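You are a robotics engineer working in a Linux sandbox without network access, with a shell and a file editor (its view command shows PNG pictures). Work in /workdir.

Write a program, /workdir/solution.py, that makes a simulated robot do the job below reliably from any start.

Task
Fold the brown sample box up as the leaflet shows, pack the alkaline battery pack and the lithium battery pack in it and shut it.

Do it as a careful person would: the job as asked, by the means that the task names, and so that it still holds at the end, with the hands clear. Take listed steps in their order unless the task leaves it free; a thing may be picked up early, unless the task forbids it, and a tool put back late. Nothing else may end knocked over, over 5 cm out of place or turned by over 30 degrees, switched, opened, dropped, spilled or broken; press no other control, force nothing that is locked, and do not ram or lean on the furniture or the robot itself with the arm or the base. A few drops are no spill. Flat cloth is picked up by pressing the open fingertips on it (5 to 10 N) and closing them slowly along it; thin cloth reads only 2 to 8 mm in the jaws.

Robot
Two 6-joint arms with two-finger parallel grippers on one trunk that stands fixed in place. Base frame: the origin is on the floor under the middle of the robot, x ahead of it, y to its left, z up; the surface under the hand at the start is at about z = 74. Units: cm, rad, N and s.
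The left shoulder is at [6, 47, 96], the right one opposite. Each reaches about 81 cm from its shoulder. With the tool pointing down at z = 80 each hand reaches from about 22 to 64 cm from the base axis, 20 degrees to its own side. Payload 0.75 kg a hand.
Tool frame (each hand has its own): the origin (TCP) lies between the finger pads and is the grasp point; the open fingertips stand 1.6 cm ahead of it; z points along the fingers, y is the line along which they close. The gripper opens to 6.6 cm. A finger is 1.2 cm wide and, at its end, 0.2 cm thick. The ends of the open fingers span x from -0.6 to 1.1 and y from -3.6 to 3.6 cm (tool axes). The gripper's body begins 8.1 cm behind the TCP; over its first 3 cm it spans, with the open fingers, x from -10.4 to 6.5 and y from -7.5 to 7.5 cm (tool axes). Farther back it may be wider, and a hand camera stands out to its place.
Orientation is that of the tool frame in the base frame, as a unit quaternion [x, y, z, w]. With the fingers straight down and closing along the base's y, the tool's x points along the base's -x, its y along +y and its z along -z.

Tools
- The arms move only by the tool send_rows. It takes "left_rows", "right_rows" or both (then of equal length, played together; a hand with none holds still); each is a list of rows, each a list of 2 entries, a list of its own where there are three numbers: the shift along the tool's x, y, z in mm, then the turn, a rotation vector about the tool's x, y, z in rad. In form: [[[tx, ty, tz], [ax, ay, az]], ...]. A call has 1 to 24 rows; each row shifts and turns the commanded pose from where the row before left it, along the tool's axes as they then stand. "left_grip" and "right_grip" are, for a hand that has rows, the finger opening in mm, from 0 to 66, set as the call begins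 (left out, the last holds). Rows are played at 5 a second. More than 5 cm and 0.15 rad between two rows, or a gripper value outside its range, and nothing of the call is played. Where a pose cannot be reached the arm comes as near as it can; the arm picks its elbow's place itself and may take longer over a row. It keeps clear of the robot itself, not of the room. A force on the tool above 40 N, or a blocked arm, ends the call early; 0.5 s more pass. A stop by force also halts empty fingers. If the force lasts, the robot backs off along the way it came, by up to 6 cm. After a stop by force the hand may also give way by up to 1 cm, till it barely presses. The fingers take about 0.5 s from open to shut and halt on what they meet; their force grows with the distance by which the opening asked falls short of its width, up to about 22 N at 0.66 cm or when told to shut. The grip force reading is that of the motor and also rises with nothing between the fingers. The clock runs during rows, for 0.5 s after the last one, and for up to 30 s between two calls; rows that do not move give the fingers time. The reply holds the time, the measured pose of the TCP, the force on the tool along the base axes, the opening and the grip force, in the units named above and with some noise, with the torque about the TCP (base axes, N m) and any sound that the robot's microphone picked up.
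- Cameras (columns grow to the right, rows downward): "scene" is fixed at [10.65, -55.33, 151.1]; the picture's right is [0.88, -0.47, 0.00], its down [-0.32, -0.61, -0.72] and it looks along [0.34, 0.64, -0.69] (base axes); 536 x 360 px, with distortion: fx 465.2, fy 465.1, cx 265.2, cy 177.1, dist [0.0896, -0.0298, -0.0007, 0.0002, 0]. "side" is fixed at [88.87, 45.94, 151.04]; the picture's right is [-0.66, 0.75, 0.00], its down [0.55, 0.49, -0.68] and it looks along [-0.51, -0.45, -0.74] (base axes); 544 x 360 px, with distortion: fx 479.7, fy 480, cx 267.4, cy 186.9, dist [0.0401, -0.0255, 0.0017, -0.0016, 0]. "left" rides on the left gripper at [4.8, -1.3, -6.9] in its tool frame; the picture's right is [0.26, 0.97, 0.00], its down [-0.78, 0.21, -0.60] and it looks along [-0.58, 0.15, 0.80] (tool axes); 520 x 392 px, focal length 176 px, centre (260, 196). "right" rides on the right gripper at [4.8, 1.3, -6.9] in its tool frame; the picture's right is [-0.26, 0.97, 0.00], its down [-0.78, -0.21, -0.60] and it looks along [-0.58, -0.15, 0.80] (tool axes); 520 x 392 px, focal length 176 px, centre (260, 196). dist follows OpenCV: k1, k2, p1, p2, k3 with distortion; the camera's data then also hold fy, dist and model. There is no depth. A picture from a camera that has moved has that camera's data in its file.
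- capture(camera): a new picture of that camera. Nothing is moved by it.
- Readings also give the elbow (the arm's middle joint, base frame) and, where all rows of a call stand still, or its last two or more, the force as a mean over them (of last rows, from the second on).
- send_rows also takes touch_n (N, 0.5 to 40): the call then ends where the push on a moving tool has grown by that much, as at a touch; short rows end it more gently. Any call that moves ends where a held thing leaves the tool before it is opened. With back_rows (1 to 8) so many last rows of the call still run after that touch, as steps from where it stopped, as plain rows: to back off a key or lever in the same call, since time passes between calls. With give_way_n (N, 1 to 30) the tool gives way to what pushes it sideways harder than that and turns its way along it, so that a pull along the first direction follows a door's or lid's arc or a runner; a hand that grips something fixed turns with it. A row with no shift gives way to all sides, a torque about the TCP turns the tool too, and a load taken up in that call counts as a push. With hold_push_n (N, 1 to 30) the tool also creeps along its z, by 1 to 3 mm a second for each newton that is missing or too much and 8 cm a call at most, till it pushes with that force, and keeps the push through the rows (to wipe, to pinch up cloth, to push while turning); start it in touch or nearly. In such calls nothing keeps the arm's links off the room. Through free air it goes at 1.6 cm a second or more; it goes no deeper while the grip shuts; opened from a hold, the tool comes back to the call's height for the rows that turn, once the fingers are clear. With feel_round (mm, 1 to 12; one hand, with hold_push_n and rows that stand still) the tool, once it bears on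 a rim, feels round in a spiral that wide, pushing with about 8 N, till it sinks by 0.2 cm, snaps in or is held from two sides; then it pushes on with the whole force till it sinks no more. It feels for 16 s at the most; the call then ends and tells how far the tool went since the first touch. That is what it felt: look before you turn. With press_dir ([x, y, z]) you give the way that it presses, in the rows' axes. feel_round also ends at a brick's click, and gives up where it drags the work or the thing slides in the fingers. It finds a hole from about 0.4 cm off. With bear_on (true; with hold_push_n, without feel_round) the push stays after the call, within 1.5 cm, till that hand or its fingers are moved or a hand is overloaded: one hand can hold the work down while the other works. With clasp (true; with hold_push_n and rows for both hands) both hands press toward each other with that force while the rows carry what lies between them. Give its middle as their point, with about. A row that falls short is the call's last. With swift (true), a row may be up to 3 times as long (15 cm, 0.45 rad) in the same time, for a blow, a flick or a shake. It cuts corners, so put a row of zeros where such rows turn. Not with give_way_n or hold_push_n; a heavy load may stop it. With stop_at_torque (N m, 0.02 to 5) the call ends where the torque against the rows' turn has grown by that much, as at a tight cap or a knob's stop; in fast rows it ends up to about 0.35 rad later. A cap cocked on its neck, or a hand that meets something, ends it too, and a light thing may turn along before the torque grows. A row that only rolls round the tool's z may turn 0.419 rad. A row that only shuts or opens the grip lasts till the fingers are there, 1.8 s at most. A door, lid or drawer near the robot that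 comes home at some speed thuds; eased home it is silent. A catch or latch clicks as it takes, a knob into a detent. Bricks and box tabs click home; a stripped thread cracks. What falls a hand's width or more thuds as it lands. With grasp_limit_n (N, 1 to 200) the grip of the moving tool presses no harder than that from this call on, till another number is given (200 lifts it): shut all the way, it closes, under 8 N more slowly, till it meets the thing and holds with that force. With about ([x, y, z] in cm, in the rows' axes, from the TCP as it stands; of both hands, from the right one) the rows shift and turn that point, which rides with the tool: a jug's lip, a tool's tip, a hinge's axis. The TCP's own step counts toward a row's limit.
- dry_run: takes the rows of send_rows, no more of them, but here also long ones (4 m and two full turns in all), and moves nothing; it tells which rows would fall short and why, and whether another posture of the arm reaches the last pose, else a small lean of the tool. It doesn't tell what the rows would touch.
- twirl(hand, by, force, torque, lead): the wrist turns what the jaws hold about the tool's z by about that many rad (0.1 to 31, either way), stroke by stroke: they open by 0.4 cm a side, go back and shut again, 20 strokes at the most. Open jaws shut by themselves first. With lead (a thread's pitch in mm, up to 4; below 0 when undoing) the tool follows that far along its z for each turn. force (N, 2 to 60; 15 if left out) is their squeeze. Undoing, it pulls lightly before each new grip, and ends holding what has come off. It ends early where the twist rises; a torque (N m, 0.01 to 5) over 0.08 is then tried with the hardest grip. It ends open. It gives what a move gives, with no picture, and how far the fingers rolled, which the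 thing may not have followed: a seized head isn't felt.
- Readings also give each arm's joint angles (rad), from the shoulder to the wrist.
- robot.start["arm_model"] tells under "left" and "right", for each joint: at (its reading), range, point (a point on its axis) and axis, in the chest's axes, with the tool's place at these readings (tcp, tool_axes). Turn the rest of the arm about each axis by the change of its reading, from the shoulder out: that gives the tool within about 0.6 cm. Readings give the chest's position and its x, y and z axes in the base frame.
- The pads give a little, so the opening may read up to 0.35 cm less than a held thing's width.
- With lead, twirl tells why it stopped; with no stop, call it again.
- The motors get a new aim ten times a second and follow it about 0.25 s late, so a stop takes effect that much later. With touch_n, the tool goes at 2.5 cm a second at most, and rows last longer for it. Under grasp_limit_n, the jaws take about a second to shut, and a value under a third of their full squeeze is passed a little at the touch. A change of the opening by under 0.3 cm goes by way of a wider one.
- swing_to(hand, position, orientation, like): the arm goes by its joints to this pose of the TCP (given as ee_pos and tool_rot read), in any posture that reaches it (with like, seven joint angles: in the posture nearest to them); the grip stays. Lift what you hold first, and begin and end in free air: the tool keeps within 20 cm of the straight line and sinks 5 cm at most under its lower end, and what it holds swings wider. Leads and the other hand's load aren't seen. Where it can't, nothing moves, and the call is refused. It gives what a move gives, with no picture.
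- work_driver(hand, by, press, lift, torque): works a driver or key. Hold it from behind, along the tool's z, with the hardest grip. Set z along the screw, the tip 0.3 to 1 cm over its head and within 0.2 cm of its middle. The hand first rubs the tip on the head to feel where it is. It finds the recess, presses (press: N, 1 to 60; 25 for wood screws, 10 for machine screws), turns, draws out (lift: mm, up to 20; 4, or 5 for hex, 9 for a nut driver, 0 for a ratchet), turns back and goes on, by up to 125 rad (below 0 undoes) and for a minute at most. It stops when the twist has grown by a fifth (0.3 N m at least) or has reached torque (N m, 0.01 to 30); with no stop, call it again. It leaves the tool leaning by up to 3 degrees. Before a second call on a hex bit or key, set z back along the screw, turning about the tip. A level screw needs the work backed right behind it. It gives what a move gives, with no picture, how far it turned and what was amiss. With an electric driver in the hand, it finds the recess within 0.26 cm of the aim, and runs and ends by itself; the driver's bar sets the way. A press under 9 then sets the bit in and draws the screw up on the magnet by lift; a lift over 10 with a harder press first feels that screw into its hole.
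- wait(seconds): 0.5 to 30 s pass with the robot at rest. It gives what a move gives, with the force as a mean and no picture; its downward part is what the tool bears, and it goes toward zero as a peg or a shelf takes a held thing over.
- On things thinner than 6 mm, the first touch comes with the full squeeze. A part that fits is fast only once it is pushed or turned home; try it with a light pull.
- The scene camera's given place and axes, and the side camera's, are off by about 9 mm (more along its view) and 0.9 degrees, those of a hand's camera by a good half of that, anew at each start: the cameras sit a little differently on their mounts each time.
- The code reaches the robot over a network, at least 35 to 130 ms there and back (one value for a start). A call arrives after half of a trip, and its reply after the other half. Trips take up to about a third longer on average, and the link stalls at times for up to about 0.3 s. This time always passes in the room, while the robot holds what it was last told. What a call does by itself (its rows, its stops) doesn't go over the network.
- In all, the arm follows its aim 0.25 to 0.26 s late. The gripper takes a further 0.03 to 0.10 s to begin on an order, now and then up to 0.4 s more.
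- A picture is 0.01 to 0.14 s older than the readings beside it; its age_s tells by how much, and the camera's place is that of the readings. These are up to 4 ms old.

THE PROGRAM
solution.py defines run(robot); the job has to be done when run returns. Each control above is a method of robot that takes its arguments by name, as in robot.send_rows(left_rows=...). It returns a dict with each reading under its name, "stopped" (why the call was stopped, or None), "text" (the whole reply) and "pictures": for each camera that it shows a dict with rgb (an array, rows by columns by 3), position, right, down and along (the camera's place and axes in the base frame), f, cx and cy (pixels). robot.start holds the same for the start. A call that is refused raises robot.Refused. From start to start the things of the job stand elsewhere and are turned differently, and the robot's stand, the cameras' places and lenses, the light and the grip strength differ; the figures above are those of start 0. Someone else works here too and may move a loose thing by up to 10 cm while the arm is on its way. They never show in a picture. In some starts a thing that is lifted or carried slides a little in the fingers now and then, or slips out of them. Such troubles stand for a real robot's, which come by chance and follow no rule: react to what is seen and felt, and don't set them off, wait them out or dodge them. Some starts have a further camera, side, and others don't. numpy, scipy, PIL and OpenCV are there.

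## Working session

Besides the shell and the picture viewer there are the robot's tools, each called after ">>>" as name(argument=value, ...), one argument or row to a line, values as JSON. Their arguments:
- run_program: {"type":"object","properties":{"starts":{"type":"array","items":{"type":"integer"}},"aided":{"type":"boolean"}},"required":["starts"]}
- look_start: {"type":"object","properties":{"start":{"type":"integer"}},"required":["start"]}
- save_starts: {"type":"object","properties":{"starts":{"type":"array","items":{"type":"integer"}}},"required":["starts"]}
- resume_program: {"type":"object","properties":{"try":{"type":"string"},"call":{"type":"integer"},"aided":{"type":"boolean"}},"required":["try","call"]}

Start 0 reads:
clock: 0.0
left_ee_pos: [44.3, 36.26, 97.32]
left_tool_rot: [0.0, 1.0, 0.003, -0.005]
left_ft_force: [-1.7, 0.1, 0.0]
left_ft_torque: [-0.02, 0.01, 0.01]
left_gripper_width: 6.6
left_grasp_force: 0.0
left_joint angles: [0.274, 0.169, 0.0, 1.646, -0.002, 1.339, 0.274]
left_elbow: [16.49, 44.0, 124.61]
right_ee_pos: [34.37, -8.6, 103.07]
right_tool_rot: [-0.002, 1.0, -0.006, -0.004]
right_ft_force: [-0.1, -2.3, -0.4]
right_ft_torque: [-0.02, -0.04, 0.02]
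right_gripper_width: 6.6
right_grasp_force: 0.0
right_joint angles: [0.934, 0.438, 0.0, 1.054, 0.0, 1.665, 0.932]
right_elbow: [16.79, -32.39, 120.6]
chest position: [-0.0, -0.01, 96.01]
chest axes: [[1.0, 0.0004, 0.0], [-0.0004, 1.0, 0.0], [0.0, 0.0, 1.0]]
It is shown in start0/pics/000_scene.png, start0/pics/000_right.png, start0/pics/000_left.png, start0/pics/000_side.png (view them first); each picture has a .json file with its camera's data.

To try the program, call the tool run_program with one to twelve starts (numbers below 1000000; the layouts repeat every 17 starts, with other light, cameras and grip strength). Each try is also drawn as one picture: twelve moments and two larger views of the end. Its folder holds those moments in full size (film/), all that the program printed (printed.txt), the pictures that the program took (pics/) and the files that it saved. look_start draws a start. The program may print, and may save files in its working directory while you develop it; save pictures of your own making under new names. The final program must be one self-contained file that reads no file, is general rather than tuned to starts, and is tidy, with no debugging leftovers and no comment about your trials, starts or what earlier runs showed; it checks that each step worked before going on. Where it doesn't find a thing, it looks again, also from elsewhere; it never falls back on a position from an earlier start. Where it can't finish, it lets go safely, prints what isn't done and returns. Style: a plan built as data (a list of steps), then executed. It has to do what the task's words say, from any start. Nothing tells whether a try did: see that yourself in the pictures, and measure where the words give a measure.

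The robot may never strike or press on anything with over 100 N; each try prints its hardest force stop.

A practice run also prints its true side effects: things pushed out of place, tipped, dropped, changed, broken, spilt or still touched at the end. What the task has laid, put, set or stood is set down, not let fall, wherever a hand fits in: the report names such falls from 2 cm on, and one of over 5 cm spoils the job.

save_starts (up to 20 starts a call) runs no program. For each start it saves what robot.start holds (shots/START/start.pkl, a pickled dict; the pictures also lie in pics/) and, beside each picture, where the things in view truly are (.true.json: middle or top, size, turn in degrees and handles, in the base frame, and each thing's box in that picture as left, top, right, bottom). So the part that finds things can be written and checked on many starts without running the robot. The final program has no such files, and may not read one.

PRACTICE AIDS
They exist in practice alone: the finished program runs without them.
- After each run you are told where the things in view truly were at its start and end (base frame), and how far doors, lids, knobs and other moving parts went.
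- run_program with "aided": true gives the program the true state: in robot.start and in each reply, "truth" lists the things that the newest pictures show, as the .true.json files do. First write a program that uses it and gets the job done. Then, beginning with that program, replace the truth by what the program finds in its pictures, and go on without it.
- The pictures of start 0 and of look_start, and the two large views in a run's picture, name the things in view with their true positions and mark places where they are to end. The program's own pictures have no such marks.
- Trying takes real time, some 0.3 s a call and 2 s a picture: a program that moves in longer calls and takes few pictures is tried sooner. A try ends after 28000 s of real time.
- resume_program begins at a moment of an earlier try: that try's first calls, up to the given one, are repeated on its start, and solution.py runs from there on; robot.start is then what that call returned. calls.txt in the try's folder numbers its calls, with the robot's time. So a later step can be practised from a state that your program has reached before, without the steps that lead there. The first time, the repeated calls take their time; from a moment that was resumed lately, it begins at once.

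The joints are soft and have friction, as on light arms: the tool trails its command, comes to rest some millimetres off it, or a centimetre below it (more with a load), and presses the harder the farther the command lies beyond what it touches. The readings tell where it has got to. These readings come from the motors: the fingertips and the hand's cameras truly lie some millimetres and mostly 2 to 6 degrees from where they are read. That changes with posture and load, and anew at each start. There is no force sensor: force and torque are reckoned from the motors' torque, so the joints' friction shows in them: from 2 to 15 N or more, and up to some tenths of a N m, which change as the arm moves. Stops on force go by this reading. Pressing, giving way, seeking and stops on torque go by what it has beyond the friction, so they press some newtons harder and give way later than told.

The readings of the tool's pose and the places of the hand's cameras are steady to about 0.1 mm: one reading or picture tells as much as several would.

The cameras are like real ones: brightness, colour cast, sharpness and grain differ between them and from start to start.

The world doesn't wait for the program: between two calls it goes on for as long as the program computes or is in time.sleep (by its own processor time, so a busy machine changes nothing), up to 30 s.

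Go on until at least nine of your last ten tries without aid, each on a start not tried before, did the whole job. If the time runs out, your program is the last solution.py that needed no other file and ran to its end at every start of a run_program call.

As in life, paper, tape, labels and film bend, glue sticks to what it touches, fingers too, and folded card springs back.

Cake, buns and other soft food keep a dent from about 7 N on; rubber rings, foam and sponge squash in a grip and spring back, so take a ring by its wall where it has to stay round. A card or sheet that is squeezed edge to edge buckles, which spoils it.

```bash
cd /workdir; ls -laR . | head -100; cat start0/pics/*.json
```

```text
.:
total 16
drwxr-xr-x  4 agent agent 4096 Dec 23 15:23 .
drwxr-xr-x 22 root  root  4096 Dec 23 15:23 ..
drwxr-xr-x  2 agent agent 4096 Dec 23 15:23 pics
drwxr-xr-x  3 agent agent 4096 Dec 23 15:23 start0

./pics:
total 8
drwxr-xr-x 2 agent agent 4096 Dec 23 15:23 .
drwxr-xr-x 4 agent agent 4096 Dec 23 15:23 ..

./start0:
total 12
drwxr-xr-x 3 agent agent 4096 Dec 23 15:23 .
drwxr-xr-x 4 agent agent 4096 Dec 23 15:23 ..
drwxr-xr-x 2 agent agent 4096 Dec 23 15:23 pics

./start0/pics:
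total 1220
drwxr-xr-x 2 agent agent   4096 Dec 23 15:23 .
drwxr-xr-x 3 agent agent   4096 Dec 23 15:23 ..
-rw-r--r-- 1 agent agent    194 Jan  1  1970 000_left.json
-rw-r--r-- 1 agent agent 282152 Jan  1  1970 000_left.png
-rw-r--r-- 1 agent agent    194 Jan  1  1970 000_right.json
-rw-r--r-- 1 agent agent 301022 Jan  1  1970 000_right.png
-rw-r--r-- 1 agent agent    274 Jan  1  1970 000_scene.json
-rw-r--r-- 1 agent agent 304684 Jan  1  1970 000_scene.png
-rw-r--r-- 1 agent agent    273 Jan  1  1970 000_side.json
-rw-r--r-- 1 agent agent 331205 Jan  1  1970 000_side.png
{"position": [39.53, 34.95, 104.36], "right": [-0.2549, 0.9669, 0.007], "down": [0.7823, 0.202, 0.5893], "along": [0.5684, 0.1557, -0.8079], "f": 175.9, "cx": 260.0, "cy": 196.0, "age_s": 0.041}{"position": [29.47, -7.3, 110.0], "right": [0.254, 0.9671, -0.0139], "down": [0.781, -0.1967, 0.5927], "along": [0.5705, -0.1615, -0.8053], "f": 175.9, "cx": 260.0, "cy": 196.0, "age_s": 0.023}{"position": [10.65, -55.33, 151.1], "right": [0.8835, -0.4684, 0.0], "down": [-0.3226, -0.6086, -0.725], "along": [0.3396, 0.6405, -0.6888], "f": 465.2, "cx": 265.2, "cy": 177.1, "fy": 465.1, "dist": [0.0896, -0.0298, -0.0007, 0.0002, 0], "model": "radial", "age_s": 0.117}{"position": [88.87, 45.94, 151.04], "right": [-0.6615, 0.75, 0.0], "down": [0.5525, 0.4873, -0.6762], "along": [-0.5071, -0.4473, -0.7367], "f": 479.7, "cx": 267.4, "cy": 186.9, "fy": 480.0, "dist": [0.0401, -0.0255, 0.0017, -0.0016, 0], "model": "radial", "age_s": 0.089}
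```

View /workdir/start0/pics/000_scene.png

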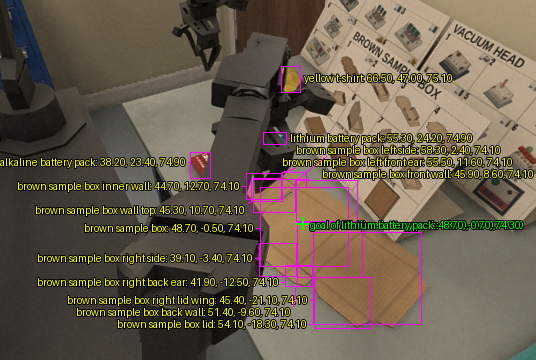

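View /workdir/start0/pics/000_right.png

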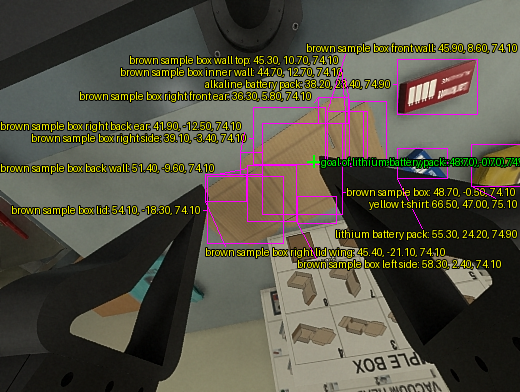

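View /workdir/start0/pics/000_left.png

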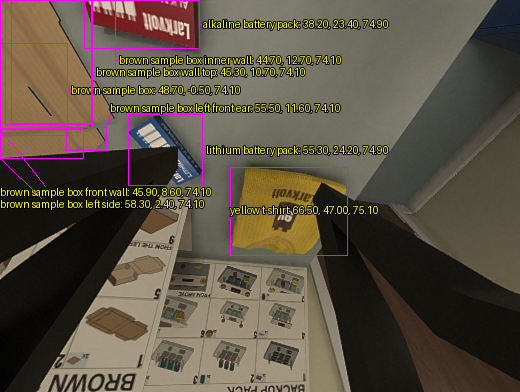

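View /workdir/start0/pics/000_side.png

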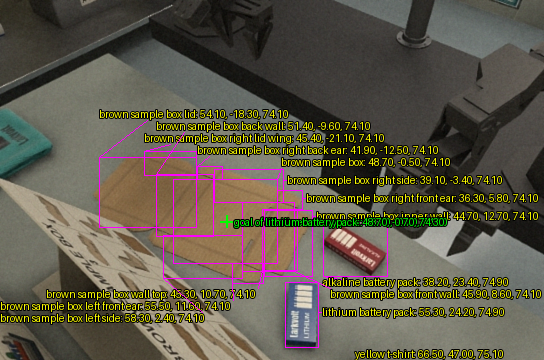

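>>> save_starts(
  starts=[0,1,2,3,4,5,6,7,8,9,10,11,12,13,14,15,16],
)

```text
shots/0: start.pkl, pics/000_scene.true.json, pics/000_right.true.json, pics/000_left.true.json, pics/000_side.true.json
shots/1: start.pkl, pics/000_scene.true.json, pics/000_right.true.json, pics/000_left.true.json, pics/000_side.true.json
shots/2: start.pkl, pics/000_scene.true.json, pics/000_right.true.json, pics/000_left.true.json, pics/000_side.true.json
shots/3: start.pkl, pics/000_scene.true.json, pics/000_right.true.json, pics/000_left.true.json, pics/000_side.true.json
shots/4: start.pkl, pics/000_scene.true.json, pics/000_right.true.json, pics/000_left.true.json, pics/000_side.true.json
shots/5: start.pkl, pics/000_scene.true.json, pics/000_right.true.json, pics/000_left.true.json, pics/000_side.true.json
shots/6: start.pkl, pics/000_scene.true.json, pics/000_right.true.json, pics/000_left.true.json, pics/000_side.true.json
shots/7: start.pkl, pics/000_scene.true.json, pics/000_right.true.json, pics/000_left.true.json, pics/000_side.true.json
shots/8: start.pkl, pics/000_scene.true.json, pics/000_right.true.json, pics/000_left.true.json, pics/000_side.true.json
shots/9: start.pkl, pics/000_scene.true.json, pics/000_right.true.json, pics/000_left.true.json, pics/000_side.true.json
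shots/10: start.pkl, pics/000_scene.true.json, pics/000_right.true.json, pics/000_left.true.json, pics/000_side.true.json
shots/11: start.pkl, pics/000_scene.true.json, pics/000_right.true.json, pics/000_left.true.json, pics/000_side.true.json
shots/12: start.pkl, pics/000_scene.true.json, pics/000_right.true.json, pics/000_left.true.json, pics/000_side.true.json
shots/13: start.pkl, pics/000_scene.true.json, pics/000_right.true.json, pics/000_left.true.json, pics/000_side.true.json
shots/14: start.pkl, pics/000_scene.true.json, pics/000_right.true.json, pics/000_left.true.json, pics/000_side.true.json
shots/15: start.pkl, pics/000_scene.true.json, pics/000_right.true.json, pics/000_left.true.json, pics/000_side.true.json
shots/16: start.pkl, pics/000_scene.true.json, pics/000_right.true.json, pics/000_left.true.json, pics/000_side.true.json
```

```bash
cd /workdir; nproc; free -g; python3 -c "import numpy, scipy, cv2, PIL, sys; print(sys.version, numpy.__version__, scipy.__version__, cv2.__version__, PIL.__version__)"; pip list 2>/dev/null
```

```text
2
               total        used        free      shared  buff/cache   available
Mem:               3           0           3           0           0           3
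Swap:              0           0           0
3.13.15 (main, Aug  5 2026, 12:25:43) [GCC 15.3.0] 2.3.5 1.16.1 4.12.0 12.3.0
```

```bash
cd /workdir; ls -la shots/0 shots/0/pics; python3 - <<'E'
import pickle, json, numpy as np
s=pickle.load(open('shots/0/start.pkl','rb'))
def show(k,v,ind=0):
    if isinstance(v,dict):
        print(' '*ind+str(k)+':')
        for a,b in v.items(): show(a,b,ind+2)
    elif isinstance(v,np.ndarray): print(' '*ind,k,v.shape,v.dtype, v if v.size<20 else '')
    else: print(' '*ind,k,repr(v)[:3000])
show('s',s)
E
cat shots/0/pics/000_scene.true.json
```

```text
shots/0:
total 2352
drwxr-xr-x  3 agent agent    4096 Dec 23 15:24 .
drwxr-xr-x 19 agent agent    4096 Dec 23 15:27 ..
drwxr-xr-x  2 agent agent    4096 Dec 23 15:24 pics
-rw-r--r--  1 agent agent 2394717 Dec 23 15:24 start.pkl

shots/0/pics:
total 1192
drwxr-xr-x 2 agent agent   4096 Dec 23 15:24 .
drwxr-xr-x 3 agent agent   4096 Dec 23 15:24 ..
-rw-r--r-- 1 agent agent    194 Jan  1  1970 000_left.json
-rw-r--r-- 1 agent agent 275441 Jan  1  1970 000_left.png
-rw-r--r-- 1 agent agent   3299 Jan  1  1970 000_left.true.json
-rw-r--r-- 1 agent agent    194 Jan  1  1970 000_right.json
-rw-r--r-- 1 agent agent 284115 Jan  1  1970 000_right.png
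-rw-r--r-- 1 agent agent   3467 Jan  1  1970 000_right.true.json
-rw-r--r-- 1 agent agent    274 Jan  1  1970 000_scene.json
-rw-r--r-- 1 agent agent 288132 Jan  1  1970 000_scene.png
-rw-r--r-- 1 agent agent   3467 Jan  1  1970 000_scene.true.json
-rw-r--r-- 1 agent agent    273 Jan  1  1970 000_side.json
-rw-r--r-- 1 agent agent 320509 Jan  1  1970 000_side.png
-rw-r--r-- 1 agent agent   3497 Jan  1  1970 000_side.true.json
s:
   stopped None
   text 'clock: 0.0\nleft_ee_pos: [44.3, 36.26, 97.32]\nleft_tool_rot: [0.0, 1.0, 0.003, -0.005]\nleft_ft_force: [-1.7, 0.1, 0.0]\nleft_ft_torque: [-0.02, 0.01, 0.01]\nleft_gripper_width: 6.6\nleft_grasp_force: 0.0\nleft_joint angles: [0.274, 0.169, 0.0, 1.646, -0.002, 1.339, 0.274]\nleft_elbow: [16.49, 44.0, 124.61]\nright_ee_pos: [34.37, -8.6, 103.07]\nright_tool_rot: [-0.002, 1.0, -0.006, -0.004]\nright_ft_force: [-0.1, -2.3, -0.4]\nright_ft_torque: [-0.02, -0.04, 0.02]\nright_gripper_width: 6.6\nright_grasp_force: 0.0\nright_joint angles: [0.934, 0.438, 0.0, 1.054, 0.0, 1.665, 0.932]\nright_elbow: [16.79, -32.39, 120.6]\nchest position: [-0.0, -0.01, 96.01]\nchest axes: [[1.0, 0.0004, 0.0], [-0.0004, 1.0, 0.0], [0.0, 0.0, 1.0]]'
   clock 0.0
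   left_ee_pos [44.3, 36.26, 97.32]
   left_tool_rot [0.0, 1.0, 0.003, -0.005]
   left_ft_force [-1.7, 0.1, 0.0]
   left_ft_torque [-0.02, 0.01, 0.01]
   left_gripper_width 6.6
   left_grasp_force 0.0
   left_joint angles [0.274, 0.169, 0.0, 1.646, -0.002, 1.339, 0.274]
   left_elbow [16.49, 44.0, 124.61]
   right_ee_pos [34.37, -8.6, 103.07]
   right_tool_rot [-0.002, 1.0, -0.006, -0.004]
   right_ft_force [-0.1, -2.3, -0.4]
   right_ft_torque [-0.02, -0.04, 0.02]
   right_gripper_width 6.6
   right_grasp_force 0.0
   right_joint angles [0.934, 0.438, 0.0, 1.054, 0.0, 1.665, 0.932]
   right_elbow [16.79, -32.39, 120.6]
   chest position [-0.0, -0.01, 96.01]
   chest axes [[1.0, 0.0004, 0.0], [-0.0004, 1.0, 0.0], [0.0, 0.0, 1.0]]
  pictures:
    scene:
       position (3,) float64 [ 10.65 -55.33 151.1 ]
       right (3,) float64 [ 0.8835 -0.4684  0.    ]
       down (3,) float64 [-0.3226 -0.6086 -0.725 ]
       along (3,) float64 [ 0.3396  0.6405 -0.6888]
       f 465.2
       cx 265.2
       cy 177.1
       fy 465.1
       dist (5,) float64 [ 0.0896 -0.0298 -0.0007  0.0002  0.    ]
       model 'radial'
       age_s 0.117
       rgb (360, 536, 3) uint8 
    right:
       position (3,) float64 [ 29.47  -7.3  110.  ]
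       right (3,) float64 [ 0.254   0.9671 -0.0139]
       down (3,) float64 [ 0.781  -0.1967  0.5927]
       along (3,) float64 [ 0.5705 -0.1615 -0.8053]
       f 175.9
       cx 260.0
       cy 196.0
       age_s 0.023
       rgb (392, 520, 3) uint8 
    left:
       position (3,) float64 [ 39.53  34.95 104.36]
       right (3,) float64 [-0.2549  0.9669  0.007 ]
       down (3,) float64 [0.7823 0.202  0.5893]
       along (3,) float64 [ 0.5684  0.1557 -0.8079]
       f 175.9
       cx 260.0
       cy 196.0
       age_s 0.041
       rgb (392, 520, 3) uint8 
    side:
       position (3,) float64 [ 88.87  45.94 151.04]
       right (3,) float64 [-0.6615  0.75    0.    ]
       down (3,) float64 [ 0.5525  0.4873 -0.6762]
       along (3,) float64 [-0.5071 -0.4473 -0.7367]
       f 479.7
       cx 267.4
       cy 186.9
       fy 480.0
       dist (5,) float64 [ 0.0401 -0.0255  0.0017 -0.0016  0.    ]
       model 'radial'
       age_s 0.089
       rgb (360, 544, 3) uint8 
  arm_model:
    left:
       at [0.27454, 0.16965, 0.0, 1.64637, -0.00157, 1.33779, 0.27349]
       range [[-3.05433, 3.05433], [-1.81514, 1.22173], [0.0, 0.0], [0.03491, 3.10669], [-3.05433, 3.05433], [-1.8326, 2.19911], [-3.05433, 3.05433]]
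       point [[6.0, 47.0, -4.8], [6.0, 47.0, 0.0], [6.0, 47.0, 0.0], [16.52, 44.04, 28.56], [35.2, 38.77, 23.71], [44.54, 36.14, 21.28], [44.42, 36.2, 10.81]]
       axis [[0.0, 0.0, -1.0], [0.2711, 0.9625, 0.0], [0.0, 0.0, 0.0], [0.2711, 0.9625, 0.0], [-0.9337, 0.263, 0.2428], [0.2715, 0.9624, 0.0016], [0.0113, -0.0049, 0.9999]]
       slides [False, False, False, False, False, False, False]
       tcp [44.32, 36.24, 1.31]
       tool_axes [[-0.9999, 0.0007, 0.0106], [0.0008, 1.0, 0.0049], [-0.0106, 0.0049, -0.9999]]
    right:
       at [0.93427, 0.43773, 0.0, 1.054, 0.00017, 1.66487, 0.93113]
       range [[-3.05433, 3.05433], [-1.81514, 1.22173], [0.0, 0.0], [0.03491, 3.10669], [-3.05433, 3.05433], [-1.8326, 2.19911], [-3.05433, 3.05433]]
       point [[6.0, -47.0, -4.81], [6.0, -47.0, 0.0], [6.0, -47.0, 0.0], [16.76, -32.44, 24.65], [28.61, -16.4, 26.23], [34.54, -8.39, 27.02], [34.44, -8.51, 16.55]]
       axis [[0.0, 0.0, 1.0], [-0.8042, 0.5944, 0.0], [0.0, 0.0, 0.0], [-0.8042, 0.5944, 0.0], [0.5925, 0.8017, 0.079], [-0.8042, 0.5944, 0.0001], [-0.0091, -0.012, -0.9999]]
       slides [False, False, False, False, False, False, False]
       tcp [34.37, -8.63, 7.05]
       tool_axes [[-1.0, -0.0024, 0.0083], [-0.0025, 0.9999, -0.012], [-0.0083, -0.012, -0.9999]]
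{"time_s": 0.0, "things": [{"name": "brown sample box", "centre": [48.7, -0.5, 74.1], "size": [16.3, 15.3, 0.3], "yaw": -163.0, "tilt": 0, "foot_top_z": [74.0, 74.3], "box": [260, 187, 348, 266]}, {"name": "alkaline battery pack", "centre": [38.2, 23.4, 74.9], "size": [10.8, 5.0, 1.9], "yaw": -89.0, "tilt": 0, "foot_top_z": [74.0, 75.9], "box": [190, 152, 210, 178]}, {"name": "brown sample box inside", "top": [48.7, -0.7, 74.3], "size": [13.6, 11.6], "yaw": -163.0}, {"name": "lithium battery pack", "centre": [55.3, 24.2, 74.9], "size": [10.8, 5.0, 1.9], "yaw": -143.0, "tilt": 0, "foot_top_z": [74.0, 75.9], "box": [263, 132, 286, 144]}, {"name": "brown sample box right side", "centre": [39.1, -3.4, 74.1], "moves": "turns", "axis": [-0.29, 0.96, 0.0], "pivot": [40.9, -2.9, 74.1], "now": 0.0, "shut_open": [90.0, 0.0], "box": [259, 243, 296, 276]}, {"name": "brown sample box right back ear", "centre": [41.9, -12.5, 74.1], "handles": [[42.7, -13.8, 74.1]], "moves": "turns", "axis": [-0.96, -0.29, 0.0], "pivot": [41.2, -10.5, 74.1], "now": 0.0, "shut_open": [90.0, 0.0], "box": [285, 265, 312, 286]}, {"name": "brown sample box right front ear", "centre": [36.3, 5.8, 74.1], "handles": [[36.2, 7.5, 74.1]], "moves": "turns", "axis": [0.96, 0.29, 0.0], "pivot": [36.9, 3.6, 74.1], "now": 0.0, "shut_open": [90.0, 0.0]}, {"name": "brown sample box inner wall", "centre": [44.7, 12.7, 74.1], "handles": [[44.4, 13.7, 74.1]], "moves": "turns", "axis": [0.96, 0.29, 0.0], "pivot": [45.2, 11.0, 74.1], "now": 0.0, "shut_open": [90.0, 0.0], "box": [246, 173, 281, 199]}, {"name": "yellow t-shirt", "centre": [66.5, 47.0, 75.1], "corners": [[55.6, 56.3, 75.4], [55.4, 37.1, 75.0], [77.8, 36.4, 74.9], [77.7, 57.1, 74.7]], "top_z": 77.2, "own_corners": [[78.5, 49.4, 75.3], [78.3, 42.8, 74.9], [69.7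, 40.0, 74.9], [69.8, 54.2, 75.1]], "lies_open": 0.27, "neck": [79.0, 47.2, 74.8], "box": [281, 66, 300, 92]}, {"name": "brown sample box right lid wing", "centre": [45.4, -21.1, 74.1], "handles": [[45.0, -22.1, 74.1]], "moves": "turns", "axis": [-0.29, 0.96, 0.0], "pivot": [46.7, -20.5, 74.1], "now": 0.0, "shut_open": [90.0, 0.0], "box": [314, 277, 371, 328]}, {"name": "brown sample box back wall", "centre": [51.4, -9.6, 74.1], "moves": "turns", "axis": [-0.96, -0.29, 0.0], "pivot": [50.9, -7.9, 74.1], "now": -0.0, "shut_open": [90.0, 0.0], "box": [297, 222, 362, 277]}, {"name": "brown sample box wall top", "centre": [45.3, 10.7, 74.1], "moves": "turns", "axis": [0.96, 0.29, 0.0], "pivot": [45.4, 10.3, 74.1], "now": 0.0, "shut_open": [90.0, 0.0], "box": [251, 178, 282, 201]}, {"name": "brown sample box left front ear", "centre": [55.5, 11.6, 74.1], "handles": [[54.2, 12.9, 74.1]], "moves": "turns", "axis": [0.96, 0.29, 0.0], "pivot": [56.2, 9.4, 74.1], "now": 0.0, "shut_open": [90.0, 0.0], "box": [282, 172, 306, 187]}, {"name": "brown sample box front wall", "centre": [45.9, 8.6, 74.1], "moves": "turns", "axis": [0.96, 0.29, 0.0], "pivot": [46.5, 6.8, 74.1], "now": -0.0, "shut_open": [90.0, 0.0], "box": [253, 179, 295, 212]}, {"name": "brown sample box lid", "centre": [54.1, -18.3, 74.1], "moves": "turns", "axis": [-0.96, -0.29, 0.0], "pivot": [52.0, -11.4, 74.1], "now": -0.0, "shut_open": [90.0, 0.0], "box": [313, 232, 421, 324]}, {"name": "brown sample box left side", "centre": [58.3, 2.4, 74.1], "moves": "turns", "axis": [0.29, -0.96, 0.0], "pivot": [56.5, 1.8, 74.1], "now": 0.0, "shut_open": [90.0, 0.0], "box": [296, 180, 357, 221]}]}
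```

```bash
cd /workdir; mkdir -p v; python3 - <<'E'
import cv2, numpy as np
for cam in ['scene','side','right','left']:
    im=cv2.imread(f'shots/0/pics/000_{cam}.png')
    cv2.imwrite(f'v/s0_{cam}.png',cv2.resize(im,None,fx=2.5,fy=2.5,interpolation=cv2.INTER_CUBIC))
for cam in ['scene','side','right','left']:
  for part in range(2):
    ims=[cv2.resize(cv2.imread(f'shots/{i}/pics/000_{cam}.png'),(540,360)) for i in range(part*9,min(17,part*9+9))]
    while len(ims)<9: ims.append(np.zeros_like(ims[0]))
    cv2.imwrite(f'v/all_{cam}_{part}.png',np.vstack([np.hstack(ims[r*3:r*3+3]) for r in range(3)]))
E
```

```text
(no output)
```

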